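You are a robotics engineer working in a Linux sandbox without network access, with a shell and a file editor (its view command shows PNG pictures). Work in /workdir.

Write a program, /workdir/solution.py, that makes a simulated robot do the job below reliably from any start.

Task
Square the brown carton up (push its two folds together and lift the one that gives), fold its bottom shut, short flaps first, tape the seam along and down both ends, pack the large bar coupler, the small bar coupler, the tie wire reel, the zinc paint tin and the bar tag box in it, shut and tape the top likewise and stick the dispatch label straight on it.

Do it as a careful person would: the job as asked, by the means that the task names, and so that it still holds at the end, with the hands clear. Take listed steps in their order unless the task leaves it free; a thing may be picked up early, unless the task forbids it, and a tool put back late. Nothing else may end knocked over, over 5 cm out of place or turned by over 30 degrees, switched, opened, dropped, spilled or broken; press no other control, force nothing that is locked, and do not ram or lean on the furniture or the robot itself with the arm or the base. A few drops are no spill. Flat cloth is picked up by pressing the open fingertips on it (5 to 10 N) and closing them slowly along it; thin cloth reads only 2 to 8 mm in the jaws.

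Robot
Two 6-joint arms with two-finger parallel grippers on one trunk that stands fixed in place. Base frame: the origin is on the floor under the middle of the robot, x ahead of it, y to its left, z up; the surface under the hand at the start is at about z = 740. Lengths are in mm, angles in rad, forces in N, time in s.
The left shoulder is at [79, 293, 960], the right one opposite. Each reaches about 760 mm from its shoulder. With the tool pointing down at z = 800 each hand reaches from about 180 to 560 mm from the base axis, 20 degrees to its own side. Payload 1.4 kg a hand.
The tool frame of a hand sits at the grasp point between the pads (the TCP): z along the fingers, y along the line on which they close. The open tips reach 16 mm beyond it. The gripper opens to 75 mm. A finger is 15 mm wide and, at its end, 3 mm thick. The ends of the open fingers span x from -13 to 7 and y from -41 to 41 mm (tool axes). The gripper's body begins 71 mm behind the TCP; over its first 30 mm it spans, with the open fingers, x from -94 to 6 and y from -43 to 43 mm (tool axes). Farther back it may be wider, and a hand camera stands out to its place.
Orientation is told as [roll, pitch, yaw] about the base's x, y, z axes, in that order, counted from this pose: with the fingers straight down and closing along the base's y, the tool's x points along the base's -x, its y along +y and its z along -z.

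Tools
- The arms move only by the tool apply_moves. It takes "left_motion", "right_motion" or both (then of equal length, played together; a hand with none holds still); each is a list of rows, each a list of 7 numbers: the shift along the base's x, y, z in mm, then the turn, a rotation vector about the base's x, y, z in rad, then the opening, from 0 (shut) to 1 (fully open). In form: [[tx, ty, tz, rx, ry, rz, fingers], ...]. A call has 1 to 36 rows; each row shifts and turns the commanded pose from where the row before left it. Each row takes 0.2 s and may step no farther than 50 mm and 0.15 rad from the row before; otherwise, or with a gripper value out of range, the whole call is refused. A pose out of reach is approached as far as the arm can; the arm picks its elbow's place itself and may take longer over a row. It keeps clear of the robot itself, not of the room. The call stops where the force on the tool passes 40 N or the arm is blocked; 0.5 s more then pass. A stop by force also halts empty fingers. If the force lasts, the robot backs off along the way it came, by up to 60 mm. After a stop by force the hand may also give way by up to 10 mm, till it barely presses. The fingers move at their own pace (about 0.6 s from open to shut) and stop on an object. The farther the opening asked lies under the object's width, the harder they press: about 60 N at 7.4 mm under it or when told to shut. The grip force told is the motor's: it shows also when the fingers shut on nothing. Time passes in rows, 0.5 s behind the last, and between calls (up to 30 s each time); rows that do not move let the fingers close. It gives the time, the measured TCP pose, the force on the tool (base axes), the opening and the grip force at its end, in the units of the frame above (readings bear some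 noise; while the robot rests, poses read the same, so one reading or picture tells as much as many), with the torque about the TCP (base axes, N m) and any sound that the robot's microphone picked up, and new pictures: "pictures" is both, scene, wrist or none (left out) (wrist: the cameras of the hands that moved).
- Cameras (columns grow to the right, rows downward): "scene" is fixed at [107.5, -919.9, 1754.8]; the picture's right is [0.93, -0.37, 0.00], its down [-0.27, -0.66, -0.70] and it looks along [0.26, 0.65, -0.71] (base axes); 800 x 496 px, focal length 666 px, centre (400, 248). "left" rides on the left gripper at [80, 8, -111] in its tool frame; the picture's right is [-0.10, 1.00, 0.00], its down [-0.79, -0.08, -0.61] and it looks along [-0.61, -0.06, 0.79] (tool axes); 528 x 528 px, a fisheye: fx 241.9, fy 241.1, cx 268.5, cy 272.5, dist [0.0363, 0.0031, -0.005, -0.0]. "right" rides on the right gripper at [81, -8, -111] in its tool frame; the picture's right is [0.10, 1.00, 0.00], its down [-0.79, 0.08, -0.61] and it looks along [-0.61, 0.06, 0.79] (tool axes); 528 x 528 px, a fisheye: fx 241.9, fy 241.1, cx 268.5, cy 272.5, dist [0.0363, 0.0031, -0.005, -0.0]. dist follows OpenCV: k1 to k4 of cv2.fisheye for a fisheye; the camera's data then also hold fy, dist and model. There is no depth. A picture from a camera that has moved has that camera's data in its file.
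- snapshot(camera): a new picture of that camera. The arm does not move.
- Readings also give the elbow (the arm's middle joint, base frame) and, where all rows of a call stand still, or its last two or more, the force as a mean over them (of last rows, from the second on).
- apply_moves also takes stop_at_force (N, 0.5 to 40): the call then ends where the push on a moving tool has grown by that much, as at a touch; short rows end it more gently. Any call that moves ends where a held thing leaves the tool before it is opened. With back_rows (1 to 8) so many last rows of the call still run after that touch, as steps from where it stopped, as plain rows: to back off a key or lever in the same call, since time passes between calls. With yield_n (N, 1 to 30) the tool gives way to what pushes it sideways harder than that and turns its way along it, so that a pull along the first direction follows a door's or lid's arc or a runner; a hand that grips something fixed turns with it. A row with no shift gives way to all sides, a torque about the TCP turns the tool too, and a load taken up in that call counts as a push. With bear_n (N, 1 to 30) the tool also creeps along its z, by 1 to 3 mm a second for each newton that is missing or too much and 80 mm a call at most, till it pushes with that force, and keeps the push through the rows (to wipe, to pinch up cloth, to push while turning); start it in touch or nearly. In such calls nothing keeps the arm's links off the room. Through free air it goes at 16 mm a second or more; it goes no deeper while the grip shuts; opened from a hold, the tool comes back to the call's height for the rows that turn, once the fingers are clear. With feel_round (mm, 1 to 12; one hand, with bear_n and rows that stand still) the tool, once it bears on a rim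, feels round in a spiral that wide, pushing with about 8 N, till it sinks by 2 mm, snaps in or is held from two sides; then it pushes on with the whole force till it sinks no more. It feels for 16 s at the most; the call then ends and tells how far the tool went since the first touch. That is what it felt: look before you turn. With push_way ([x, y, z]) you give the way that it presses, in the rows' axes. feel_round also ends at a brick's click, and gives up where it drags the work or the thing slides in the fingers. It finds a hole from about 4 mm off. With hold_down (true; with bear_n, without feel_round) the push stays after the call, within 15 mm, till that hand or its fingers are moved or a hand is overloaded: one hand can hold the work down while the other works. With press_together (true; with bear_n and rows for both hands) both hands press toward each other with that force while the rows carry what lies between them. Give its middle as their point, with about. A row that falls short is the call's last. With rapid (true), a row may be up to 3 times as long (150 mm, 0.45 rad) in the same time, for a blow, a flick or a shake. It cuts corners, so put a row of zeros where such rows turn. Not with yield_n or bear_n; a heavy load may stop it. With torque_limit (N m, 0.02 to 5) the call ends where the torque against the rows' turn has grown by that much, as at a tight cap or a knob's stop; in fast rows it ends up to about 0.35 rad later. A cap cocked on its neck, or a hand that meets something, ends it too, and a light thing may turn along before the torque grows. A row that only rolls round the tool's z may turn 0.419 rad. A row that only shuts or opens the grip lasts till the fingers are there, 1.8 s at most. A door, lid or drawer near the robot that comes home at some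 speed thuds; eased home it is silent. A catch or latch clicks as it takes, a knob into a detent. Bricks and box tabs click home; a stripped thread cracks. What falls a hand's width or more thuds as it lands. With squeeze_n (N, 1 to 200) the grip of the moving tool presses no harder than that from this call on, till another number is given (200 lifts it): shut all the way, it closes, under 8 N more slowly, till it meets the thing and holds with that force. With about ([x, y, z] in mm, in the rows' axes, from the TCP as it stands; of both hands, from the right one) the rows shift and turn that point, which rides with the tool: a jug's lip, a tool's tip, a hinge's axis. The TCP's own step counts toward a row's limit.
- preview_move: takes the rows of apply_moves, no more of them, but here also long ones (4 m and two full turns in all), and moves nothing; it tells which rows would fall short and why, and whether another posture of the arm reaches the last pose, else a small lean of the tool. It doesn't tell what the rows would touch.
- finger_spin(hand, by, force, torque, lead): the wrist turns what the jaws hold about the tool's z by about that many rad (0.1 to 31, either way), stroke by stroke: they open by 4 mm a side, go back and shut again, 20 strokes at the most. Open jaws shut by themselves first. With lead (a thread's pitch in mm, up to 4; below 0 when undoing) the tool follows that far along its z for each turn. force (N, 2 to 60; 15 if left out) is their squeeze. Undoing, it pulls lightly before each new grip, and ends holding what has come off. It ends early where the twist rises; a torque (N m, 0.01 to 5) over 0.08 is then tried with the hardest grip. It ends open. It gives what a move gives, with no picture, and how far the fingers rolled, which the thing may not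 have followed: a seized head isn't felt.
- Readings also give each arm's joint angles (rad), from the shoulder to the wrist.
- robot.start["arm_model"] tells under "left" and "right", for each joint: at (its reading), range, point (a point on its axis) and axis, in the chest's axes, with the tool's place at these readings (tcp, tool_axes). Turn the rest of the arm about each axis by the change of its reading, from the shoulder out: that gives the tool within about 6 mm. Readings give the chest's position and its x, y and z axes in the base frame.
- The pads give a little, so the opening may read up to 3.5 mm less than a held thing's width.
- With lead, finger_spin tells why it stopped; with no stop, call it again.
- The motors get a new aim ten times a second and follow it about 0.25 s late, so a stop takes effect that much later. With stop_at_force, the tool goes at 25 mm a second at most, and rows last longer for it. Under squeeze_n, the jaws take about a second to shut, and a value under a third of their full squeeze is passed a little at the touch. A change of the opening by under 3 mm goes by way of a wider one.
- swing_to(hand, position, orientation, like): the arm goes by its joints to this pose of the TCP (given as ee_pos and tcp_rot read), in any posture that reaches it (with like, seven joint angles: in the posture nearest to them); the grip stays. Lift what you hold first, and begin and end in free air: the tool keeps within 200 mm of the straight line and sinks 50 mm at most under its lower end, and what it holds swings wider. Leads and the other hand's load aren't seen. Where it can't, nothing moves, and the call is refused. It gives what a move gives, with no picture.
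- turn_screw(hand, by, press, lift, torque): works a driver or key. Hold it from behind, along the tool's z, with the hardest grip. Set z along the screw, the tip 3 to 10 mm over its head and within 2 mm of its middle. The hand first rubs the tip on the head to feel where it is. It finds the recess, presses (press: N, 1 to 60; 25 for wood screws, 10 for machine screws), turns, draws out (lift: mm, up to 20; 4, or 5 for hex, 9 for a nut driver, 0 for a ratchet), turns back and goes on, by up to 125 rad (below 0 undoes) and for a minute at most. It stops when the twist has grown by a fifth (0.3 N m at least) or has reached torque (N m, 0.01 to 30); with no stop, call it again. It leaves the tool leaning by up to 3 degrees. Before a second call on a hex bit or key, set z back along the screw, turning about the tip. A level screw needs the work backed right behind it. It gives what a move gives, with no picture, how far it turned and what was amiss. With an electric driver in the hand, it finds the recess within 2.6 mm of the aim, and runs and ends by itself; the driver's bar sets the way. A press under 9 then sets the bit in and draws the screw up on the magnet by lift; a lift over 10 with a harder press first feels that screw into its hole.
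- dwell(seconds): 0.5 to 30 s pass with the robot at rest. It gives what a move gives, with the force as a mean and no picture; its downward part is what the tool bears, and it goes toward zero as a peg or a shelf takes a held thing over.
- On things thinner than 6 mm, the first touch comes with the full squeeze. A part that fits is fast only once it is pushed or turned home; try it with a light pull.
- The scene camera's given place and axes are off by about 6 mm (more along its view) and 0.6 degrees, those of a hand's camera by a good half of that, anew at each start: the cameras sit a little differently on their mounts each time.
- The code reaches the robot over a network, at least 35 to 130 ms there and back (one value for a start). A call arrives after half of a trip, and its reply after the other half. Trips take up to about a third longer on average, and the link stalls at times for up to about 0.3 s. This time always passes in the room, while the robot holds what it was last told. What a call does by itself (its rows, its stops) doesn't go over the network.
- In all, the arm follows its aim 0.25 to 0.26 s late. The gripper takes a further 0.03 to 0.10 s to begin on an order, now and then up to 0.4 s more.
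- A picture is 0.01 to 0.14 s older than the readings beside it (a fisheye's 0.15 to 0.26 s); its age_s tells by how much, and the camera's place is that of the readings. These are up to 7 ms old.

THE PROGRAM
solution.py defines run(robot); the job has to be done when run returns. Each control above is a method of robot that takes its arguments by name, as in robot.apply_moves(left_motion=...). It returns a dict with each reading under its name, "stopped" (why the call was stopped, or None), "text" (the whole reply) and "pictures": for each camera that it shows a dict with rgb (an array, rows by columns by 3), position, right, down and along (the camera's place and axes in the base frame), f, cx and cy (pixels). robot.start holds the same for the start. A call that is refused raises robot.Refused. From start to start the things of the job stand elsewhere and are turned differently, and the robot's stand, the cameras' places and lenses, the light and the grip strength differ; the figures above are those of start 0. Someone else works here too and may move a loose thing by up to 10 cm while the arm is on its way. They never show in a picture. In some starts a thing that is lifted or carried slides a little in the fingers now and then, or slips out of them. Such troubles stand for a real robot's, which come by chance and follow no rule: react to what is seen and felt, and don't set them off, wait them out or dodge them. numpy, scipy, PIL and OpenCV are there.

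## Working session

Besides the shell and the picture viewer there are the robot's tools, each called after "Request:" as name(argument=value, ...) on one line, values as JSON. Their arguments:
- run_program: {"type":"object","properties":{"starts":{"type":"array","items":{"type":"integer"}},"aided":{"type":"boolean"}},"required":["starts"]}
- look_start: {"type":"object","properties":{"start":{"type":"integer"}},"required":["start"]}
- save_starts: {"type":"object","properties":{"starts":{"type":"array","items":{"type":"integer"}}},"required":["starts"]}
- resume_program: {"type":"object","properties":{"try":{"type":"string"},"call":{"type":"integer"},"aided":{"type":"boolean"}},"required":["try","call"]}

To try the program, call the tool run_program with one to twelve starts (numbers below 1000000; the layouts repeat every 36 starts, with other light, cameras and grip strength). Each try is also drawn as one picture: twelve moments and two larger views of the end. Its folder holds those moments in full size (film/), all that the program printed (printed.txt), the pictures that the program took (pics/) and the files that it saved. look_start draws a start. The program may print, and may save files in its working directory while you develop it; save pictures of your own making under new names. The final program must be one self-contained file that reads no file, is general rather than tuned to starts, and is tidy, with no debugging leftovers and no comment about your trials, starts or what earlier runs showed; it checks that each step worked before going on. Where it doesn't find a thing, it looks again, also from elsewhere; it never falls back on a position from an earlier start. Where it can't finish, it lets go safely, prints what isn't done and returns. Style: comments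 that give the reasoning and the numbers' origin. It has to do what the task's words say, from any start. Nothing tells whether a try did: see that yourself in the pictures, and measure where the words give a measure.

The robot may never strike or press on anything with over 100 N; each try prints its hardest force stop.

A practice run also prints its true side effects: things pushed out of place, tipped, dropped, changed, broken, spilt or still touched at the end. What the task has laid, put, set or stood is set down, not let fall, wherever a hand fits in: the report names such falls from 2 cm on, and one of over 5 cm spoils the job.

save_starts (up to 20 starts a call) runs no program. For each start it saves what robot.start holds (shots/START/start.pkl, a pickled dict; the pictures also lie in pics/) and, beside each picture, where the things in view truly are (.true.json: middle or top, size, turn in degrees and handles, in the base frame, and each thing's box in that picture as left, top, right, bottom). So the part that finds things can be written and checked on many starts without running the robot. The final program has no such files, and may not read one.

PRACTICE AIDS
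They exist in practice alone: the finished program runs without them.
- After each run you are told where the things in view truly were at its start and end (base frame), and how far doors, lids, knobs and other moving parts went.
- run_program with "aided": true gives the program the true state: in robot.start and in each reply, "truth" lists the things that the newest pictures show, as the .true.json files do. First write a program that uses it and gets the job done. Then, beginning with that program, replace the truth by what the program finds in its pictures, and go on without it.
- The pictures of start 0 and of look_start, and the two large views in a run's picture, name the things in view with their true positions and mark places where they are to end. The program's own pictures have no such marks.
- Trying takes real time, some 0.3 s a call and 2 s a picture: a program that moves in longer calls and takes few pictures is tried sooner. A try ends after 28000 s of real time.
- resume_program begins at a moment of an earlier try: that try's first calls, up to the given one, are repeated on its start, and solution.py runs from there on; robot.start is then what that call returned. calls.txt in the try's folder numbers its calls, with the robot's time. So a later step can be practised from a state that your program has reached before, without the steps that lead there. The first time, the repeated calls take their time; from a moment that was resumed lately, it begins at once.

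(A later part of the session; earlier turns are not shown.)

```bash
cd /workdir; cat src/50_vision.py src/55_calibrate.py
```

```text
# ---------------------------------------------------------------------------------------------
# Seeing
# ---------------------------------------------------------------------------------------------

# Warmth and greenness (see tint) of each material, and how far they stray. A camera's colour
# cast shifts all tints alike; it is measured on the card and taken off.
TINTS = {"card": ((0.48, 0.06), (0.2, 0.1)), "bench": ((-0.085, 0.03), (0.075, 0.06)),
         "yellow": ((1.35, 0.52), (0.6, 0.3)), "brass": ((0.72, 0.25), (0.38, 0.15)),
         "blue": ((-0.7, -0.02), (0.5, 0.15)), "green": ((-0.25, 0.45), (0.3, 0.36)),
         "steel": ((0.06, 0.005), (0.135, 0.09)), "red": ((0.95, -0.38), (0.6, 0.28)),
         "tape": ((1.0, 0.13), (0.45, 0.15)), "grey": ((-0.07, 0.01), (0.24, 0.1)),
         "brown": ((0.68, 0.07), (0.48, 0.14))}  # card in any shade, bare or taped
NO_CAST = 0, (0, 0)


def tint(rgb):
    """Warmth (red over blue), greenness and brightness as logarithms, so that exposure and
    shading change the last alone."""
    red, green, blue = np.moveaxis(np.log(rgb + 8.0), -1, 0)
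    return np.stack([red - blue, green - (red + blue) / 2, (red + green + blue) / 3], -1)


def likeness(colours, material):
    """From 0 to 1, how much the colours look like the material. Brightness is counted from the
    bench's, and matters for black and white alone."""
    if material == "black":
        return likeness(colours, "grey") * np.clip(-4 * colours[..., 2] - 1.6, 0, 1)
    if material == "white":
        return np.maximum(likeness(colours, "steel") * np.clip(5 * colours[..., 2], 0, 1),
                          likeness(colours, "grey") * np.clip(6 * colours[..., 2] - 1, 0, 1))
    centre, spread = TINTS[material]
    return np.clip(2 - 2 * norm((colours[..., :2] - centre) / spread), 0, 1)


def colour_cast(colours):
    """The cast under which a picture shows most of both card and bench. It returns how many pixels
    bear it out, and its warmth and greenness."""
    shifted = colours - np.arange(-0.4, 0.33, 0.03)[:, None, None] * vec(1, -0.1, 0)
    card, bench = (likeness(shifted, material) > 0.9 for material in ("card", "bench"))
    counts = np.minimum(card.sum(1), bench.sum(1))
    if counts.max() < 150:
        return NO_CAST
    return counts.max(), tuple(np.median(colours[card[counts.argmax()], :2], 0) - TINTS["card"][0])


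def ray_hits(prism, origin, directions):
    """How far along each ray the prism begins; infinite for those that miss it."""
    sides = unit(np.roll(prism.outline, -1, 0) - prism.outline)[:, ::-1] * vec(1, -1)
    normals = np.vstack([np.c_[sides, np.zeros(len(sides))], UP, -UP])
    reach = np.r_[(sides * prism.outline).sum(1), prism.half, prism.half]
    slope = directions @ prism.frame.axes @ normals.T + 1e-12
    crossing = (reach - normals @ prism.frame.local(origin)) / slope
    enter = np.where(slope < 0, crossing, 0).max(-1)
    return np.where(enter < np.where(slope > 0, crossing, np.inf).min(-1), enter, np.inf)


def stretches(prism, eye, length, shown):
    """The middles and spans, in the prism's frame, of stretches of its edges. An edge counts if
    shown(one, other) holds for whether its two faces are turned to the eye."""
    ring = prism.outline
    step, to_eye = np.roll(ring, -1, 0) - ring, eye[:2] - ring
    facing = step[:, 1] * to_eye[:, 0] > step[:, 0] * to_eye[:, 1]
    top, foot = (np.c_[ring, np.full(len(ring), z)] for z in (prism.half, -prism.half))
    rim = np.r_[(np.not_equal if prism.round else shown)(facing, np.roll(facing, 1)),
                shown(facing, eye[2] > prism.half), shown(facing, eye[2] < -prism.half)]
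    starts = np.vstack([foot, top, foot])[rim]
    edges = np.vstack([top, np.roll(top, -1, 0), np.roll(foot, -1, 0)])[rim] - starts
    counts = np.round(norm(edges) / length).astype(int)
    spans = np.repeat(edges / np.maximum(counts, 1)[:, None], counts, 0)
    steps = np.concatenate([np.arange(n) + 0.5 for n in [0, *counts]])
    return np.repeat(starts, counts, 0) + steps[:, None] * spans, spans


class View:
    """A picture, and how the arms stood when it was taken."""

    def __init__(self, rig, camera, picture):
        self.camera, self.lens = camera, picture
        self.rgb = np.ascontiguousarray(picture["rgb"])
        self.given = Frame(vec(*picture["position"]), Rotation.from_matrix(
            np.column_stack([picture[axis] for axis in ("right", "down", "along")])).as_matrix())
        self.stance = {arm.name: (arm.read[None], arm.effort[None], arm.gap) for arm in rig.arms}
        colours = tint(cv2.resize(self.rgb, None, fx=0.25, fy=0.25, interpolation=cv2.INTER_AREA))
        colours = colours[colours[..., 2] > 4.3]  # dark places have no tint to speak of
        if rig.bench is None:  # during the survey the carton is flat and evenly lit
            rig.casts[camera] = max(rig.casts.get(camera, NO_CAST), colour_cast(colours))
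        self.cast = vec(*rig.casts.get(camera, NO_CAST)[1], 0)
        bench = colours[likeness(colours - self.cast, "bench") > 0.9]
        self.cast[2] = np.median(bench[:, 2]) if len(bench) > 200 else 4.9
        self.frame = self.robot_balls = None
        self.place(rig)

    def place(self, rig, loads_hide=True):
        """Work out where the camera and the arms truly were, by the present calibration."""
        self.frame = self.given.child(rig.scene_faults[:3], rotation(rig.scene_faults[3:]))
        balls = []
        for arm in rig.arms:
            read, effort, gap = self.stance[arm.name]
            hand, links = arm.balls(arm.true_joints(read, effort), gap)
            balls += [hand[0, :None if loads_hide else len(FINGERS) + len(HAND_BODY)], links[0]]
            if arm.name == self.camera:
                self.frame = hand_cameras(arm, [self], arm.faults)[0]
        balls = np.vstack(balls)
        self.robot_balls = balls[norm(balls[:, :3] - self.frame.origin) > 60]
        return self

    def project(self, points):
        local, lens = self.frame.local(points), self.lens
        if lens.get("model") == "fisheye":
            off = norm(local[..., :2]) + 1e-9
            angle = np.minimum(np.arctan2(off, local[..., 2]), 1.6)
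            scale = angle * np.polyval([*lens["dist"][::-1], 1], angle ** 2) / off
        else:
            scale = 1 / np.maximum(local[..., 2], 1)
        return (local[..., :2] * scale[..., None] * vec(lens["f"], lens.get("fy", lens["f"]))
                + vec(lens["cx"], lens["cy"]))

    def colours(self, pixels):
        pixels = pixels.astype(np.float32)
        rgb = cv2.remap(self.rgb, pixels[..., 0], pixels[..., 1], cv2.INTER_LINEAR,
                        borderMode=cv2.BORDER_REPLICATE)
        return tint(rgb.astype(np.float32)) - self.cast.astype(np.float32)

    def covers(self, pixels):
        inside = ((pixels > 3) & (pixels < np.array(self.rgb.shape[1::-1]) - 4)).all(-1)
        if self.lens.get("model") == "fisheye":  # it is black outside a circle
            inside &= norm(pixels - vec(self.lens["cx"], self.lens["cy"])) < 262
        return inside

    def sees(self, points, others=()):
        """Which points lie in the picture and behind neither the robot nor the `others`."""
        rays = points - self.frame.origin
        depth, rays = norm(rays), unit(rays)
        seen = self.covers(self.project(points))
        centres = self.robot_balls[:, :3] - self.frame.origin
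        along = rays @ centres.T
        seen &= ~((norm(centres) ** 2 - along ** 2 < (1.1 * self.robot_balls[:, 3] + 3) ** 2)
                  & (along > 0) & (along < depth[..., None])).any(-1)
        for prism in (*others, *TRUNK):
            seen &= ray_hits(prism, self.frame.origin, rays) > depth
        return seen

    def outline(self, prisms, others, spacing):
        """Points on the outline that the prisms together show: the prism of each, its place on
        that prism, its pixel and the outward direction in the picture."""
        owners, spots, points, outward = [], [], [], []
        for index, prism in enumerate(prisms):
            eye = prism.frame.local(self.frame.origin)
            local, edges = stretches(prism, eye, spacing, np.not_equal)
            normal = unit(np.cross(edges, local - eye))
            normal *= np.sign((normal * local).sum(1))[:, None]
            owners.append(np.full(len(local), index))
            spots.append(local)
            points.append(prism.frame.world(local))
            outward.append(normal @ prism.frame.axes.T)
        owners, spots, points, outward = map(np.concatenate, (owners, spots, points, outward))
        keep = self.sees(points, others)
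        pixel_size = norm(points - self.frame.origin)[:, None] / self.lens["f"]
        for prism, pixels in itertools.product(prisms, (0.7, 3.0)):
            keep[keep] = np.isinf(ray_hits(
                prism, self.frame.origin,
                (points + pixels * pixel_size * outward - self.frame.origin)[keep]))
        pixels = self.project(points[keep])
        return (owners[keep], spots[keep], pixels,
                unit(self.project((points + outward)[keep]) - pixels))


def card_edges(colours):
    """How much each profile (a row of colours, half a pixel apart) steps from card to other."""
    warmth = np.clip(colours[..., 0], -0.15, 0.6)
    inside = np.roll(gaussian_filter1d(warmth, 2, axis=1), 5, 1) > 0.28
    return -gaussian_filter1d(warmth, 2, axis=1, order=1) * inside / 0.018


def paper_edges(colours):
    """The same from white to darker or warmer. The outermost step alone counts, not the print."""
    white = colours[..., 2] - np.abs(colours[..., 0])
    white = np.maximum.accumulate(white[:, ::-1], axis=1)[:, ::-1]
    return -gaussian_filter1d(white, 1.6, axis=1, order=1) / 0.025


def any_edges(colours):
    """The same for a step of any kind. Steps of tint count more, as shadows make none."""
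    return norm(gaussian_filter1d(colours, 1.6, axis=1, order=1) * vec(2, 3, 1)) / 0.025


def robust_step(residuals, x, spread, scale):
    """One Gauss-Newton step with Cauchy weights and a prior of `spread` around zero.
    It returns the new x and the information that the residuals alone hold."""
    base = residuals(x)
    slopes = np.stack([(residuals(x + d) - base) / d.sum() for d in np.diag(spread * 1e-3)], -1)
    step, information = np.zeros(len(x)), np.zeros((len(x), len(x)))
    for _ in range(4):
        weights = 1 / (1 + ((base + slopes @ step) / scale) ** 2)
        information = slopes.T @ (weights[:, None] * slopes)
        step = -np.linalg.solve(information + np.diag(spread ** -2.0),
                                slopes.T @ (weights * base) + x / spread ** 2)
    return x + step, information


@dataclass(frozen=True)
class Fit:
    x: np.ndarray
    information: np.ndarray
    support: float  # the share of the outline that lies on an edge in the pictures
    count: int  # of so many points in all


def fit(views, model, spread, reach, edges=card_edges, others=(), spacing=9.0):
    """Vary x so that the outline of the prisms model(x) lies on edges in the views. The edges are
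    looked for within `reach` mm at first, then ever more narrowly."""
    spread = np.array(spread, float)
    x, information, hits = np.zeros(len(spread)), np.zeros((len(spread),) * 2), np.zeros(0)
    for width in np.geomspace(reach, 2.5, 3 + int(2 * math.log2(reach / 2.5))):
        prisms, matches, hits = model(x), [], []
        for view in views:
            owners, spots, pixels, normals = view.outline(prisms, others, spacing)
            if not len(owners):
                continue
            span = max(2.0, width * view.lens["f"] / norm(prisms[0].frame.local(view.frame.origin)))
            offsets = np.arange(-math.ceil(span) - 4, math.ceil(span) + 4.1, 0.5)
            strength = edges(view.colours(pixels[:, None] + offsets[:, None] * normals[:, None]))
            peak = (strength > np.roll(strength, 1, 1)) & (strength >= np.roll(strength, -1, 1))
            merit = np.minimum(strength, 3) * peak * (1 - 0.5 * (offsets / span) ** 2)
            pick = (merit * (np.abs(offsets) <= span)).argmax(1)
            before, at, after = (strength[np.arange(len(pick)), pick + i] for i in (-1, 0, 1))
            found = (at > 1) & (pick > 0)
            offset = offsets[pick] + 0.25 * (after - before) / (2 * at - before - after + 1e-6)
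            matches.append((view, owners[found], spots[found], normals[found] * 2 / span,
                            (pixels + offset[:, None] * normals)[found]))
            hits.append(found & (np.abs(offset) < span))
        hits = np.concatenate(hits + [[]])
        if hits.sum() < 6:
            break

        def residuals(trial):
            frames = [prism.frame for prism in model(trial)]
            origins, axes = np.array([f.origin for f in frames]), np.array([f.axes for f in frames])
            return np.concatenate([
                ((v.project(origins[own] + (axes[own] @ on[..., None])[..., 0]) - edge) * n).sum(1)
                for v, own, on, n, edge in matches])
        x, information = robust_step(residuals, x, spread, 0.6)
    return Fit(x, information, hits.sum() / max(len(hits), 20), len(hits))


def edge_points(view, prism, length, shown):
    """Five points on each stretch of the prism's edges (see stretches)."""
    centres, spans = stretches(prism, prism.frame.local(view.frame.origin), length, shown)
    return prism.frame.world(centres[:, None] + np.linspace(-0.4, 0.4, 5)[:, None] * spans[:, None])


def sharpness(view, points, aside=0.0):
    """From 0 to 1, how plain a step of colour lies on each stretch, or so many pixels aside of it.
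    Averaged along a stretch, even steel on the grey bench stands out of the grain."""
    pixels = view.project(points)
    across = unit(pixels[..., 4:, :] - pixels[..., :1, :])[..., ::-1] * vec(1, -1)
    # These weights answer to a step but not to the even slope of a shadow.
    steps = sum(weight * view.colours((pixels + (aside + offset) * across).reshape(len(points), -1, 2))
                for offset, weight in ((-3.6, 0.5), (-1.2, -1.5), (1.2, 1.5), (3.6, -0.5)))
    return 1 - 1 / (1 + (norm(steps.reshape(points.shape).mean(-2)) / 0.06) ** 1.5)


def snap(rig, view, good, others):
    """Shift and turn a good until its edges lie on steps of colour in the view. It returns how
    plain the steps are and the change of x, y and yaw."""
    middle, edges = good.frame.origin, edge_points(view, good.prisms()[0], 14, np.logical_or)
    points = edges[view.sees(edges, others).all(1)] - middle
    if len(points) < 0.55 * len(edges):
        return 0.0, ZERO

    def merits(changes):
        return sharpness(view, middle + points @ about(2, -np.radians(changes[:, None, 2]))
                         + changes[:, None, None] * vec(1, 1, 0)).mean(1)

    spread = vec(12, 12, 18 * (not good.round))
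    changes = rig.random.uniform(-spread, spread, (600 if good.round else 2500, 3))
    return rig.hunt(merits, changes, spread, (0.1, 0.05, 0.02), 200, 10)


def hand_cameras(arm, views, faults):
    """Where a hand's camera truly was for these views, if the arm has these faults."""
    read, effort = (np.vstack([view.stance[arm.name][i] for view in views]) for i in (0, 1))
    told, skew = Posture(arm.side, read), rotation(faults[15:18])
    return [tool.child((view.given.origin - tcp) @ axes + faults[12:15],
                       skew @ axes.T @ view.given.axes)
            for view, tcp, axes, tool in zip(views, told.tcp, told.axes,
                                             arm.tools(arm.true_joints(read, effort, faults), faults))]


def look(rig, *cameras):
    return [View(rig, camera, rig.robot.snapshot(camera=camera)["pictures"][camera])
            for camera in cameras]


def nearest(views, point, count):
    """The views that show the place best."""
    return sorted(views, key=lambda view: (not view.sees(point[None])[0],
                                           norm(view.frame.origin - point) / view.lens["f"]))[:count]


class Plan:
    """A grid over the bench, onto which views are laid as if seen from above."""

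    def __init__(self, views, low, high, cell, others=()):
        self.views, self.cell, self.others = views, cell, others
        self.xy = np.stack(np.meshgrid(*(np.arange(a, b, cell) for a, b in zip(low, high)),
                                       indexing="ij"), -1)

    def evidence(self, height, *materials):
        """For each cell, the share of the views that show one of the materials at this height.
        Near and steep views count most."""
        points = np.dstack([self.xy, np.full(self.xy.shape[:2], height)])
        coarse, total, weights = points[1::3, 1::3], 0, 1e-6
        for view in nearest(self.views, coarse.mean((0, 1)), 12):
            rays = view.frame.origin - coarse
            weight = view.sees(coarse, self.others) * np.clip(
                view.lens["f"] * rays[..., 2] / norm(rays) ** 2, 0, 0.6) ** 2
            weight = cv2.resize(weight, self.xy.shape[1::-1], interpolation=cv2.INTER_NEAREST)
            colours = cv2.blur(view.colours(view.project(points)), (2, 2), anchor=(0, 0))
            colours = cv2.blur(colours, (2, 2), anchor=(1, 1))
            total = total + weight * np.max([likeness(colours, m) for m in materials], 0)
            weights = weights + weight
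        return total / weights

    def match(self, patches, yaws, allowed=True, foot=BENCH):
        """Where a pattern fits best. Each patch is a prism, placed about the origin, and the
        materials that are to show within it but not on a rim around it.
        It returns the score (1 at best), x, y and yaw."""
        layers = []
        for prism, *materials in patches:
            rim = min(30, 0.5 * prism.extent[:2].min())
            reach = (norm(prism.frame.origin[:2]) + norm(prism.extent[:2]) + rim) // self.cell + 1
            offsets = np.stack(np.mgrid[-reach:reach + 1, -reach:reach + 1], -1) * self.cell
            height = prism.frame.origin[2]
            layers.append((prism, rim, np.dstack([offsets, np.full(offsets.shape[:2], height)]),
                           self.evidence(foot + height, *materials).astype(np.float32)))
        best = (-np.inf, 0, 0, 0)
        for yaw in yaws:
            scores = 0
            for prism, rim, offsets, evidence in layers:
                beyond = prism.distance(offsets @ rz(yaw))
                within = np.clip(0.5 - beyond / self.cell, 0, 1)
                around = (1 - within) * (beyond < rim)
                scores = scores + allowed / len(layers) * cv2.filter2D(
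                    evidence, -1, within / within.sum() - around / around.sum(),
                    borderType=cv2.BORDER_CONSTANT)
            cell = np.unravel_index(scores.argmax(), scores.shape)
            best = max(best, (float(scores[cell]), *self.xy[cell], yaw))
        return best


def patch(height, length, width=None, at=(0, 0)):
    """A level rectangle, or without a width a disc, at this height above a thing's foot."""
    frame = Frame(vec(*at[:2], height), np.eye(3))
    return block("", frame, (length, width, 99)) if width else rod("", frame, length, 99)
# ---------------------------------------------------------------------------------------------
# Calibrating on the flat carton
# ---------------------------------------------------------------------------------------------

SCENE_SPREAD = vec(6, 6, 10, 0.01, 0.01, 0.01)  # the task gives 6 mm and 0.6 degrees
VIEW_SCATTER = vec(0.7, 0.7, 0.7, 0.003, 0.003, 0.003)  # play in the joints, blur of the edges
WORKPLACE = ((0, -900), (950, 550))  # all that the arms can reach, and a little more


@dataclass(frozen=True)
class Sighting:
    """The carton's frame in the frame of one view's camera, and weights for its errors."""
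    view: View
    frame: Frame
    weights: np.ndarray


def spot_flat_carton(views):
    """The flat carton, to a centimetre or so: a card-coloured rectangle of its size."""
    outline = patch(10, 2 * (LONG_RIM + FLAP), LENGTH + WIDTH)
    score, x, y, yaw = Plan(views, *WORKPLACE, 6).match([(outline, "card")], range(-90, 90, 3))
    return Carton(x, y, yaw) if score > 0.45 else None


def sight(rig, view, reach):
    """Fit the carton to one view in all six degrees of freedom."""
    frame, prisms = rig.carton.frame, rig.carton.prisms()

    def moved(x):
        new = frame.child(x[:3], rotation(x[3:]))
        return [replace(prism, frame=new.child(frame.local(prism.frame.origin),
                                               frame.axes.T @ prism.frame.axes))
                for prism in prisms]
    result = fit([view], moved, [reach] * 3 + [reach / 600] * 3, reach)
    if result.support < 0.6 or result.count < 40:
        return None
    found = frame.child(result.x[:3], rotation(result.x[3:]))
    # Neighbouring points of an edge err alike, so six of them count as one.
    loose = np.diag([1e-4] * 3 + [1.0] * 3)
    scatter = np.linalg.inv(result.information + loose) * 1.5 + np.diag(VIEW_SCATTER ** 2)
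    return Sighting(view, Frame(view.frame.local(found.origin), view.frame.axes.T @ found.axes),
                    np.linalg.cholesky(np.linalg.inv(scatter)).T)


def adjust(rig, sightings):
    """Find the faults of arms and cameras with which all sightings put the carton in one place.
    It returns the sightings that then fit within three times their expected scatter."""
    if not sightings:
        return []
    carton, n = rig.carton, len(FAULT_SPREAD)
    groups = [[s for s in sightings if s.view.camera == camera]
              for camera in ("left", "right", "scene")]

    def placed(x):
        return replace(carton, x=carton.x + x[-3], y=carton.y + x[-2], yaw=carton.yaw + x[-1])

    def residuals(x):
        cameras = []
        for i, arm in enumerate(rig.arms):
            if groups[i]:
                cameras += hand_cameras(arm, [s.view for s in groups[i]],
                                        USUAL_FAULTS + x[i * n:i * n + n])
        cameras += [s.view.given.child(x[-9:-6], rotation(x[-6:-3])) for s in groups[2]]
        frame, ordered = placed(x).frame, sum(groups, [])
        found = [camera.child(s.frame.origin, s.frame.axes) for camera, s in zip(cameras, ordered)]
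        errors = np.c_[frame.local(np.array([f.origin for f in found])),
                       turn_between(frame.axes, np.array([f.axes for f in found])) @ frame.axes]
        return np.concatenate([s.weights @ error for s, error in zip(ordered, errors)])

    x = np.r_[rig.left.faults - USUAL_FAULTS, rig.right.faults - USUAL_FAULTS,
              rig.scene_faults, ZERO]
    for scale in (8, 2.5):
        x, _ = robust_step(residuals, x, np.r_[FAULT_SPREAD, FAULT_SPREAD, SCENE_SPREAD,
                                               50, 50, 10], scale)
    rig.left.faults, rig.right.faults = USUAL_FAULTS + x[:n], USUAL_FAULTS + x[n:2 * n]
    rig.scene_faults = x[-9:-3]
    misfit = np.sqrt((residuals(x).reshape(-1, 6) ** 2).mean(1))
    rig.note(placed(x))
    return list(itertools.compress(sum(groups, []), misfit < 3))


def vantages(rig, arm, target, berth, aside=0):
    """Random aims, with their joint angles, from which the hand's camera sees the target. Given
    `aside`, they lie so far to the arm's own side of it, which keeps the two arms apart."""
    draw, aims = rig.random.uniform, []
    for _ in range(1500):
        axes = pointing(-arm.side * draw(-50, 100), draw(15, 90), draw(-150, 150))
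        near = target + vec(draw(-100, 100), arm.side * draw(aside - 110, 170), draw(0, 100))
        aim = Aim(near - draw(110, 300) * axes[:, 2], axes, arm.aim.gap if arm.load else 0)
        # The fingers hide what lies far to their side of the camera's view.
        sight_line = unit(aim.tool.local(target) - HAND_BODY[-1, :3])
        if (abs(sight_line[1]) < 0.5 and -0.3 < sight_line[0] < 0.15
                and (not aside or arm.side * (aim.point - target)[1] > aside)):
            aims.append(aim)
    q, spare = arm.solve(aims)
    good = np.flatnonzero(spare > 0.2)
    good = good[rig.gauge(arm, beside=not aside)(q[good], 0) > berth] if len(good) else good
    if not len(good):
        raise Setback(f"the {arm.name} camera cannot get a view")
    return [aims[i] for i in good], q[good]


def tour(rig, arm, count, berth):
    """Views of the carton with joint angles as unlike as can be: only then can the offsets of the
    six joints be told apart."""
    aims, q = vantages(rig, arm, rig.carton.frame.origin, berth, aside=110)
    here, weights = arm.true_joints()[0], vec(2, 2, 1.5, 1, 1.2, 0.5)
    chosen, ordered = [], []
    for _ in range(count):
        chosen.append(norm((q[:, None] - np.vstack([here, *q[chosen]])) * weights).min(1).argmax())
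    while chosen:  # always on to the nearest one
        chosen.sort(key=lambda i: -np.abs(q[i] - here).max())
        here = q[chosen[-1]]
        ordered.append(aims[chosen.pop()])
    return ordered


def calibrate(rig, views):
    """Calibrate on the flat carton. It adds to `views` those that it takes."""
    # Until the things are found, keep above the tallest of them everywhere, and away from the
    # instruction board, which stands a hand's width behind the carton.
    rig.fixtures = [block("things", Frame(BENCH * UP, np.eye(3)), (3e3, 3e3, 2 * SIZES[FEEDER][2]))]
    rig.things = {}
    carton = spot_flat_carton(views)
    if carton is None:
        rig.travel({arm: vantages(rig, arm, vec(400, 0, BENCH), 80, 110)[0][0] for arm in rig.arms})
        raise Setback("no flat carton is to be seen")
    rig.fixtures.append(block("board", rig.note(carton).ground.child((370, 0, 150)), (240, 520, 320)))
    sightings = []
    for count, berth, reach in ((4, 50, 45), (6, 20, 20)):  # the second round can go nearer
        new = []
        for aims in zip(*[tour(rig, arm, count, berth) for arm in rig.arms]):
            rig.travel(dict(zip(rig.arms, aims)), berth)
            new += look(rig, "left", "right")
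        new += look(rig, "scene")
        views += new
        sightings += filter(None, (sight(rig, view, reach) for view in new))
        good = [sighting.view for sighting in adjust(rig, sightings)]
        for arm in rig.arms:  # this fails, too, if someone has moved the carton meanwhile
            fits = [view in good for view in new if view.camera == arm.name]
            if np.mean(fits) < 0.6 or not any(view in good for view in new[-3:-1]):
                raise Setback("the views of the carton do not agree")
    for view in views:
        view.place(rig)
```

```bash
cd /workdir; cat src/60_square.py src/62_turn.py src/64_flaps.py
```

```text
# ---------------------------------------------------------------------------------------------
# Squaring the carton up
# ---------------------------------------------------------------------------------------------

def at_fold(carton, arm, along, pitch, corner=None, raised=0.0, push=0.0):
    """The shut fingertips in the groove of the left or the right fold of the lying carton.

    Between the two folds lies a crease that stays on the bench. The right fold rises about it
    as the corner opens; the left one can be `raised` about it."""
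    corner = carton.corner if corner is None else corner
    crease = carton.ground.child((along, WIDTH / 2 * cos(carton.corner) - LENGTH / 2, 0))
    left = crease(0, LENGTH * cos(raised) - 1, LENGTH * sin(raised))
    right = crease(0, 3 - WIDTH * cos(corner), CARD + WIDTH * sin(corner))
    # Leaning by 33 degrees, the fingers meet the card with the very edge of their tips.
    lean = -33 - 0.6 * raised if arm.side > 0 else 33 + 0.1 * corner
    return Aim(left if arm.side > 0 else right, crease.axes @ rx(lean) @ ry(-pitch) @ DOWNWARD,
               force=arm.side * push * unit(right - left))


FOLD_CHOICES = list(itertools.product((-24, -12, 0, 12, 24), (0, 5, 10, 15, 20, 28)))
AT_CARTON = {"ignore": ("carton",), "touch": ("bench",), "beside": False}


def squaring_way(carton, arm, along, pitch):
    """The poses of squaring in outline, to judge the room by."""
    hold = partial(at_fold, carton, arm, along, pitch)
    beside = hold().shifted(carton.ground.axes @ vec(0, 11 * arm.side, 0))
    return [beside.shifted(55 * UP), beside, hold(push=15), hold(45, push=6), hold(90, 0, 5),
            hold(90, 50, 2), hold(78).shifted(carton.ground.axes @ vec(0, 60 * arm.side, 30))][:7 - (arm.side > 0)]


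def squaring_room(rig, carton, arm, ignore=()):
    ways = [squaring_way(carton, arm, along, pitch) for along, pitch in FOLD_CHOICES
            if pitch in (10, 20)]
    return rig.rate(arm, ways, **{**AT_CARTON, "ignore": ("carton", *ignore)}).max()


def room_around(rig, carton, ignore=()):
    """How far the carton keeps from the other things."""
    points = np.vstack([prism.hull() for prism in carton.prisms()])
    return min(min(shape.distance(points).min(),
                   min(prism.distance(shape.frame.origin) for prism in carton.prisms()))
               for shape in rig.obstacles(("carton", *ignore, *[good.name for good in rig.packed])))


def slide_flat(rig):
    """If the hands cannot get at both folds, take the flat carton by its side edges and slide it
    to the nearest place where they can. It returns whether that was needed."""
    def workable(carton, room):
        return all(squaring_room(rig, carton, arm, GOODS) > room for arm in rig.arms[::-1])

    def on_the_way(change, share):
        return rig.carton.changed(share * vec(*change))

    if workable(rig.carton, 8):
        return False
    changes = sorted(itertools.product(range(-120, 181, 20), range(-60, 181, 15), range(-40, 56, 5)),
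                     key=lambda change: norm(change * vec(1, 1, 2)))
    tight = min(room_around(rig, rig.carton, GOODS), 12) - 4
    change = next((change for change in changes
                   if abs(on_the_way(change, 1).yaw) < 25
                   and rig.bench.distance(on_the_way(change, 1).ground.origin) < -110
                   and all(room_around(rig, on_the_way(change, s), GOODS) > tight for s in (1, 0.6, 0.3))
                   and workable(on_the_way(change, 1), 14)), None)
    if change is None:
        raise Setback("there is no place where both hands reach the folds")
    goal = on_the_way(change, 1)
    print("  slide", change)  # DEV

    def hold(carton, arm, along, lean, pitch, roll, out=0):
        return Aim(carton.ground(along, arm.side * ((LENGTH + WIDTH) / 2 + 2 + out), 3),
                   carton.ground.axes @ rx(-lean * arm.side) @ ry(-pitch) @ DOWNWARD
                   @ rz(-arm.side * roll))

    def way(arm, *choice):
        beside = hold(rig.carton, arm, *choice, 10)
        return [beside.shifted(60 * UP), beside, hold(goal, arm, *choice, 8)]

    choices = list(itertools.product(range(-120, 121, 24), (4, 15), (0, 15, 30, 45),
                                     (-70, -50, 0, 45, 90)))
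    make_room(rig, lambda gone: min(
        room_around(rig, goal, gone) - 5,
        rig.rate(rig.left, [way(rig.left, *choice) for choice in choices],
                 **{**AT_CARTON, "ignore": ("carton", *gone)}).max() - 3), goal)
    chosen = line_up(rig, partial(locate_carton, rig), way, choices, rig.arms,
                     lambda along, lean, pitch, roll: abs(along) / 12 - lean / 3
                     + (pitch + abs(roll)) / 20, **AT_CARTON)
    rig.move({arm: way(arm, *chosen[arm])[:2] for arm in rig.arms})
    ways = {arm: [arm.aim.but(force=-1.2 * UP)] for arm in rig.arms}
    change = goal.x - rig.carton.x, goal.y - rig.carton.y, goal.yaw - rig.carton.yaw
    # 4 N hold it well, and are less than half of what would make it buckle. The tips rest on the
    # bench with 1.2 N, or they might pass over the edges, which are only 7 mm high.
    for share, push in ((0, 0), (0, 4), (0.5, 4), (1, 4), (1, 0)):
        aims = {arm: hold(on_the_way(change, share), arm, *chosen[arm]) for arm in rig.arms}
        for arm, aim in aims.items():
            across = unit(aims[rig.other(arm)].point - aim.point)
            ways[arm].append(aim.but(force=push * across - 1.2 * UP))
    rig.move(ways, 45)
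    rig.note(goal)
    rig.move({arm: way(arm, *chosen[arm])[1::-1] for arm in rig.arms})
    locate_carton(rig, look(rig, "left", "right"))
    return True


def unfold(rig, hold, height):
    """Push the folds of the flat carton together and lift the right one until it gives.
    The folds are 7 mm thick, so the tips take their heights from a touch of the bench."""
    left, right = rig.arms
    outward = {arm: rig.carton.ground.axes[:, 1] * arm.side for arm in rig.arms}

    def level(arm, out, z, force=ZERO):
        return hold[arm]().but(point=vec(*(hold[arm]().point + out * outward[arm])[:2], z),
                               force=force)

    rig.move({arm: [level(arm, 11, BENCH + 55), level(arm, 11, BENCH + 8)] for arm in rig.arms})
    rig.move({arm: [level(arm, 11, BENCH + 2), level(arm, 11, BENCH + 2, -3 * UP)]
              for arm in rig.arms}, 25)
    floor = {arm: arm.tool(*TIP)[2] for arm in rig.arms}
    z = floor[right] + height
    for out in (11, 8, 5):
        rig.move({left: [level(left, out - 2, floor[left], -UP)], right: [level(right, out, z)]}, 25)
        z += floor[right] + height - right.tool(*TIP)[2]
    for push, lift in ((3, 0), (6, 0), (6, 25), (9, 25), (12, 25), (15, 25), (18, 25), (21, 25)):
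        rig.move({left: [level(left, 0, floor[left], -push * outward[left] - 3 * UP)] * 4,
                  right: [level(right, 0, z + lift,
                                -push * outward[right] + (lift > 0) * (0.5 - 0.075 * push) * UP)]},
                 25)
        if -right.lag @ outward[right] - left.lag @ outward[left] > 25:
            raise Setback("a fingertip slipped off its fold")
        if right.tool(*TIP)[2] > floor[right] + height + 16:
            return
    raise Setback("the fold does not give")


def opened(carton, corner):
    """The lying carton at another corner angle, with its lower wall where it was."""
    x, y, _ = carton.ground(0, WIDTH / 2 * (cos(carton.corner) - cos(corner)), 0)
    return replace(carton, x=x, y=y, corner=corner)


def square_up(rig):
    """Open the flat carton, and bend its corners past square so that they stay near it."""
    gather(rig)
    for _ in range(3):
        if rig.carton.corner > 8 or not slide_flat(rig):
            break
    make_room(rig, lambda gone: squaring_room(rig, rig.carton, rig.left, gone) - 5)
    chosen = line_up(rig, partial(locate_carton, rig),
                     lambda arm, *choice: squaring_way(rig.carton, arm, *choice), FOLD_CHOICES,
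                     rig.arms, lambda along, pitch: abs(along) / 6 + abs(pitch - 8) / 1.5,
                     **AT_CARTON)
    carton = rig.carton
    hold = {arm: partial(at_fold, carton, arm, *chosen[arm]) for arm in rig.arms}
    if carton.corner < 8:
        unfold(rig, hold, (7.5, 6.0, 9.0)[rig.attempt % 3])
    else:
        rig.move({arm: [*squaring_way(carton, arm, *chosen[arm])[:2], hold[arm]()] for arm in rig.arms})
    corners = np.linspace(max(carton.corner, 11), 90, 12)[1:]
    rig.maybe = [opened(carton, corner) for corner in (27, 55, 79)]
    rig.move({arm: [hold[arm](c, 0, np.interp(c, (11, 35, 60, 90), (11, 6, 4, 2.5))) for c in corners]
              for arm in rig.arms}, 45)
    # Let go now, the corners would spring back to 27 degrees; bent to their end at 135 they rest
    # near 80. Raising the left fold does that without the carton leaning over the things.
    angles = [*np.linspace(0, 47, 11), *np.linspace(42, 1, 8)]
    inward = -carton.ground.axes[:, 1]
    rig.move({rig.right: [hold[rig.right](90).but(force=-7.5 * UP)],
              rig.left: [hold[rig.left](90, a).but(force=(2.2 - a / 50) * inward
                                                   + (0 < i < 11) * (1.5 - a / 100) * UP)
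                         for i, a in enumerate(angles)]}, 75)
    fold = hold[rig.right](78)
    rig.move({rig.left: [hold[rig.left]().shifted(35 * UP - 12 * inward)],
              rig.right: [fold, fold.shifted(25 * UP + 20 * inward),
                          fold.shifted(35 * UP + 60 * inward)]}, 45)
    rig.note(opened(carton, 79))
    locate_carton(rig, look(rig, "left", "right"), opened(carton, 35))
    if rig.carton.corner < 68:
        raise Setback(f"the corners sprang back to {rig.carton.corner:.0f} degrees")
# ---------------------------------------------------------------------------------------------
# Carrying and turning the carton
# ---------------------------------------------------------------------------------------------

HANG = 60.0  # so far above its centre of gravity the carton hangs, between two fingertips


def tipped(carton):
    """The carton after a quarter turn away from the robot."""
    if carton.lying:
        return replace(carton, lying=False)
    return replace(carton, lying=True, corner=180 - carton.corner,
                   upper=carton.lower, lower=carton.upper)


def pivot(carton, arm, offset):
    """The point of an end wall that lies by `offset` from the centre of gravity. Shutting the
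    flaps at one mouth moves that centre by 14 mm toward the other."""
    wall = carton.wall(arm.name)
    shift = 14 * (carton.lower == SHUT) - 14 * (carton.upper == SHUT)
    # A little toward the sharp corners, the tips press the carton square instead of flat.
    aside = 0.45 * (90 - carton.corner)
    return wall.world(vec(CARD / 2 + 2, aside, shift) + (offset @ wall.axes) * (0, 1, 1))


def carrying_way(carton, goal, arm, first, second, dip, roll):
    """Take the carton by its ends, lift it and set it down as `goal`. Taken on the side that is to
    come up, it swings round by its own weight, and only then goes to the left, where the feeder
    stands. `first` and `second` are the fingers' headings."""
    outward = [arm.side * each.ground.axes[:, 1] for each in (carton, goal)]
    tips = carton.lying != goal.lying
    hang = HANG if tips else 18  # with the flaps folded in, there is no card higher up
    start = pivot(carton, arm, hang * (-carton.ground.axes[:, 0] if tips else UP))
    take = Aim(start, pointing(carton.yaw - arm.side * first, dip, roll))
    put = Aim(pivot(goal, arm, hang * UP), pointing(goal.yaw - arm.side * second, dip, roll))
    high = BENCH + math.hypot(tips * (start[2] - BENCH), put.point[2] - BENCH) + 15
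    over = put.shifted((high - put.point[2]) * UP)
    return [take.shifted(30 * outward[0]), take, take.shifted((15 + 15 * tips) * UP),
            over.shifted(vec(0, min(carton.y - goal.y, 0), 0)), over, put, put.shifted(30 * outward[1])]


def carrying_choices(carton, goal, arm):
    """Those with which nothing but a corner of the tips touches the wall."""
    def clear(each, heading, dip, roll):
        axes, normal = pointing(each.yaw - arm.side * heading, dip, roll), each.wall(arm.name).axes[:, 0]
        return headroom(axes, normal) > 6 and -normal @ axes[:, 2] < cos(12)
    headings = range(30, 111, 10)
    return [(first, second, dip, roll) for dip in (5, 15, 25, 35) for roll in range(-180, 180, 30)
            for second in headings if clear(goal, second, dip, roll)
            for first in headings if abs(first - second) < 35 and clear(carton, first, dip, roll)]


def carry(rig, place, tip):
    """Bring the carton to a place (x, y, yaw), with or without a quarter turn."""
    def there(carton):
        return replace(carton, x=place[0], y=place[1], yaw=place[2])

    def goal():
        return replace(there(tipped(rig.carton) if tip else rig.carton), corner=90)

    def way(arm, *choice):
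        return carrying_way(rig.carton, goal(), arm, *choice)

    def room(gone):
        ways = [way(rig.left, *choice) for choice in carrying_choices(rig.carton, goal(), rig.left)[::5]]
        return min(room_around(rig, goal(), gone) - berth_for_goods(goal()),
                   rig.rate(rig.left, ways, ignore=("carton", *gone), beside=False).max() - 4)

    make_room(rig, room, goal())
    chosen = line_up(rig, partial(locate_carton, rig), way,
                     lambda arm: carrying_choices(rig.carton, goal(), arm), rig.arms,
                     lambda first, second, dip, roll: (abs(first - 75) + abs(second - 75) + dip) / 8,
                     ignore=("carton", *[good.name for good in rig.packed]), beside=False)
    print("  carry", chosen.values())  # DEV
    ways = {arm: way(arm, *chosen[arm]) for arm in rig.arms}
    rig.move({arm: ways[arm][:1] for arm in rig.arms})
    rig.settle(*rig.arms, within=3)
    # The carton weighs 1.1 N, and a tip slides on card at about half of what it presses with.
    weight = 1.1 + sum(WEIGHTS[good.name] for good in rig.packed)
    held = {arm: [aim.but(force=(3.5 + 1.35 * weight) * unit(facing.point - aim.point) + weight / 2 * UP)
                  for aim, facing in zip(ways[arm], ways[rig.other(arm)])] for arm in rig.arms}
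    rig.maybe = there(rig.carton), goal()
    rig.move({arm: [ways[arm][1], held[arm][1]] for arm in rig.arms}, 35)
    rig.move({arm: held[arm][2:5] for arm in rig.arms}, 50)
    rig.move({arm: [held[arm][5], *ways[arm][5:]] for arm in rig.arms}, 30)
    rig.note(goal())
    locate_carton(rig, look(rig, "left", "right"), rig.maybe[0])


def berth_for_goods(carton):
    """Where the carton stays for packing, a hand must still fit in beside it."""
    return 30 if not carton.lying and carton.lower == SHUT else 10


def workable(rig, carton, room, folding=True):
    """Whether the hands have so much room to fold and tape the carton where it stands."""
    carton, taper = replace(carton, corner=90, upper=OPEN), copy.copy(rig.right)
    taper.load, depths = Thing(GUN, 0, 0, 0).taken(GUN_IN_HAND), {"left": 155, "right": 135}
    tasks = [(taper, [sum(taping_way(carton, GUN_IN_HAND), [])])]
    if folding:
        tasks += [(rig.left, [long_flap_way(carton, side, dip, 79 - 15 * carton.taped)[::2]
                              for dip in (-6, 6, 18)]) for side in SIDES[2:]]
        tasks += [(arm, [short_flap_way(carton, depths, arm, *choice)[::3]])
                  for arm, choice in zip(rig.arms, ((85, 30, 82), (60, 22, 15)))]
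    return all(rig.rate(arm, ways, ignore=("carton", GUN, *GOODS), beside=False).max() > room
               for arm, ways in tasks)


def work_place(rig, carton):
    """Where the carton, lying or standing as given, is best worked on. By the arms' ranges that is
    a little to the right of the middle, and further out for the lower work on its top."""
    wish = replace(carton, x=440 + 20 * (berth_for_goods(carton) > 10), y=-137, yaw=6, corner=90)
    changes = sorted(itertools.product(range(-45, 46, 15), range(-40, 41, 8), (-4, 0, 4)),
                     key=lambda change: norm(change * vec(0.5, 1, 4)))
    for room in (10, 2):
        found = []
        for change in changes:
            place, cost = wish.changed(change), norm(change * vec(0.5, 1, 4))
            if found and cost > min(found)[0]:
                break
            if (room_around(rig, place, GOODS) > room + 3
                    and rig.bench.distance(place.ground.origin) < -WIDTH / 2 - 25):
                cost += 22 * (room_around(rig, place, (FEEDER,)) < berth_for_goods(place))
                if (not found or cost < min(found)[0]) and (place.lying or workable(rig, place, room)):
                    found.append((cost, place.x, place.y, place.yaw))
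        if found:
            print("  place", room, I(min(found)))  # DEV
            return min(found)[1:]
    raise Setback("there is no place where both hands can work on the carton")


def tip_over(rig):
    carry(rig, work_place(rig, tipped(rig.carton)), True)


def put_right(rig, folding=True):
    """Bring the carton back if it has been pushed out of the hands' range."""
    if not workable(rig, rig.carton, 0 if folding else 3, folding):
        carry(rig, work_place(rig, rig.carton), False)


def stand_up(rig):
    if rig.carton.lying and rig.carton.corner < 60:
        square_up(rig)
    if rig.carton.lying:
        tip_over(rig)
    if rig.carton.lying:
        raise Setback("the carton fell back")


def turn_over(rig):
    """Two quarter turns bring the taped bottom down."""
    for _ in range(2):
        if rig.carton.lying or rig.carton.upper == SHUT:
            tip_over(rig)
    if rig.carton.lying or rig.carton.lower != SHUT:
        raise Setback("the carton fell back")
# ---------------------------------------------------------------------------------------------
# Folding the flaps
# ---------------------------------------------------------------------------------------------

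LEVER = 62.0  # so far from its crease a flap is handled
ENDS = ("carton left", "carton right", "carton upper left", "carton upper right")
SET = 0.55  # a flap springs back to this share of the angle to which it was bent
PASSED = 17.0  # a long flap that rests further in than this lies over the short ones


def on_short_flap(carton, arm, heading, dip, slant, angle, push=0.0, off=0.0, nearer=6.0):
    """The shut fingertips on the short flap at the arm's end. As the flap goes down the fingers
    get steeper, to stay within `slant` of its normal, and turn their flat side to it."""
    flap, steep = carton.flap(arm.name, angle), np.clip(angle - slant, dip, 78)
    return Aim(flap(5 + off, nearer * arm.side, LEVER),
               pointing(carton.yaw - arm.side * np.interp(steep, (dip, 62), (heading, 90)), steep),
               force=-push * flap.axes[:, 0])


def short_flap_way(carton, depths, arm, *choice):
    """In to the arm's depth, back out to 100 degrees, and out of the far long flap's way.
    A crease resists most at 60 degrees, and less once it has broken."""
    at = partial(on_short_flap, carton, arm, *choice)
    pushes = (0, 12, 32, 60, 80, 100, 155), (0.5, 3, 5, 6.5, 5.5, 3, 4.6)
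    angles = np.r_[np.linspace(0, 100, 11), np.linspace(100, depths[arm.name], 8)[1:]]
    return ([at(0, off=25)] + [at(a, np.interp(a, *pushes)) for a in angles]
            + [at(a, (a - SET * angles[-1]) / 20) for a in angles[:9:-2][1:]]
            + [at(100, 1), at(100, 1, nearer=30)])


SHORT_FLAP_CHOICES = list(itertools.product(range(50, 101, 5), (15, 22, 30, 38), (15, 30, 45, 60, 82)))


def on_long_flap(carton, side, dip, angle, push=0.0, gap=0.0, off=0.0):
    """The left hand's pinch on the left end of a long flap, 28 mm deep. It pushes down, and as the
    crease resists with up to 0.6 N m, it twists, too."""
    sign = 1 if side == "far" else -1
    point = carton.flap(side, angle)(0, sign * (LENGTH / 2 - 28 + off), LEVER)
    return Aim(point, carton.ground.axes @ ry(-sign * angle) @ pointing(-90, dip), gap, -push * UP,
               torque=-sign * 0.09 * push * min(angle / 60, 1) * carton.ground.axes[:, 1])


def long_flap_way(carton, side, dip, depth):
    at, start = partial(on_long_flap, carton, side, dip), carton.upper[SIDES.index(side)]
    return [at(start, gap=45, off=55), at(start, gap=45),
            *[at(a, 5.5) for a in np.linspace(start, depth, 12)], at(65, 3), at(45),
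            at(45, gap=26), at(45, gap=26, off=55)]


# Beyond a depth of 82 degrees the lower finger would meet the end wall.
LONG_FLAP_CHOICES = list(itertools.product(range(-12, 25, 6), (82, 79, 76, 70, 64, 58)))


def flattening_way(carton, side, along, dip):
    """The left hand's shut fingertips press a long flap, which already leans in, down flat."""
    def at(angle, push=0.0, off=0.0):
        flap = carton.flap(side, angle)
        return Aim(flap(6 + off, along if side == "far" else -along, LEVER),
                   pointing(carton.yaw - 90, dip), force=-push * unit(flap.axes[:, 0] + UP))
    start = carton.upper[SIDES.index(side)]
    return [at(start, off=25).shifted(40 * UP), at(start, off=14),
            *map(at, np.linspace(start, 90, 8), np.linspace(1, 7, 8)), at(70, 2), at(48, off=30)]


FLATTENING_CHOICES = list(itertools.product((30, 45, 60, 75), (35, 40, 45, 50)))


def flattening_cost(along, dip):
    return (along + abs(dip - 45)) / 8


def flatten_long_flap(rig, side):
    def way(_, *choice):
        return flattening_way(rig.carton, side, *choice)

    chosen = line_up(rig, partial(locate_carton, rig), way, FLATTENING_CHOICES, [rig.left],
                     flattening_cost, ignore=("carton",))
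    rig.move({rig.left: way(rig.left, *chosen[rig.left])}, 60)
    rig.note(rig.carton.folded(**{side: 90 * SET}))


def fold_long_flap(rig, side):
    left = rig.left

    def way(_, *choice):
        return long_flap_way(rig.carton, side, *choice)

    chosen = line_up(rig, partial(locate_carton, rig), way, LONG_FLAP_CHOICES, [left],
                     lambda dip, depth: abs(dip) / 2 - 2 * depth,
                     ignore=(*ENDS, f"carton {side}", f"carton upper {side}"))
    print("  long", side, chosen[left])  # DEV
    aims = way(left, *chosen[left])
    rig.move({left: aims[:2]})
    rig.grip(left, 0)
    rig.move({left: aims[2:-4]}, 60)
    peek()  # DEV
    rig.move({left: aims[-4:-2]}, 60)
    rig.grip(left, aims[-1].gap)
    rig.move({left: aims[-1:]})
    rig.note(rig.carton.folded(**{side: SET * chosen[left][1] - 4}))


def fold_in(rig):
    """Fold the short flaps of the upper mouth in, and break the creases of the long ones.

    The long flaps pass the short ones only if these lie level, and so they stay only after being
    bent almost against the wall. Over the goods there is no room for that: there the right hand
    holds its flap down until the first long flap locks it."""
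    left, right = rig.arms
    depths = {"left": 155, "right": 120 if rig.packed else 155}
    if max(rig.carton.upper[2:]) > PASSED:
        return
    put_right(rig)

    def way(arm, *choice):
        return short_flap_way(rig.carton, depths, arm, *choice)

    chosen = line_up(rig, partial(locate_carton, rig), way, SHORT_FLAP_CHOICES, rig.arms,
                     lambda heading, dip, slant: (abs(heading - 90) + abs(dip - 30) + slant / 2) / 8,
                     least=-10, ignore=ENDS)
    print("  short", chosen.values())  # DEV
    ways = {arm: way(arm, *chosen[arm]) for arm in rig.arms}
    rig.maybe = [rig.carton.folded(left=90, right=90)]
    rig.move({arm: ways[arm][:19] for arm in rig.arms}, 45)
    peek()  # DEV
    rig.move({left: ways[left][19:-1], right: ways[right][19:]}, 70)
    rig.move({left: [on_short_flap(rig.carton, left, *chosen[left], a, off=15) for a in (90, 50, 10)]})
    rig.note(rig.carton.folded(left=90, right=90))
    fold_long_flap(rig, "far")
    rig.move({right: [on_short_flap(rig.carton, right, *chosen[right], a, off=15)
                      for a in (90, 50, 10, -10)]})
    if locate_carton(rig, look(rig, "left", "right")).upper[3] < PASSED:
        rig.note(rig.carton.folded(left=0, right=0))
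        raise Setback("the long flap has not passed the short ones")


def crease_long_flaps(rig):
    """Bend the long flaps until they stay so low that one open hand spans the gap between them.
    Bending one shoves the short flaps against the other, which may raise that again. The
    fingertips get a flap flatter than the pinch does, but would shove an empty carton away."""
    for enough in (79, 79, 76, 74, 72, 72):
        peek()  # DEV
        angle, side = min(zip(rig.carton.upper[2:], SIDES[2:]))
        if angle > 32 and sum(rig.carton.upper[2:]) > enough:
            return
        (flatten_long_flap if angle > PASSED and rig.packed else fold_long_flap)(rig, side)
        locate_carton(rig, look(rig, "left", "right"))
    raise Setback("the long flaps keep springing back")
```

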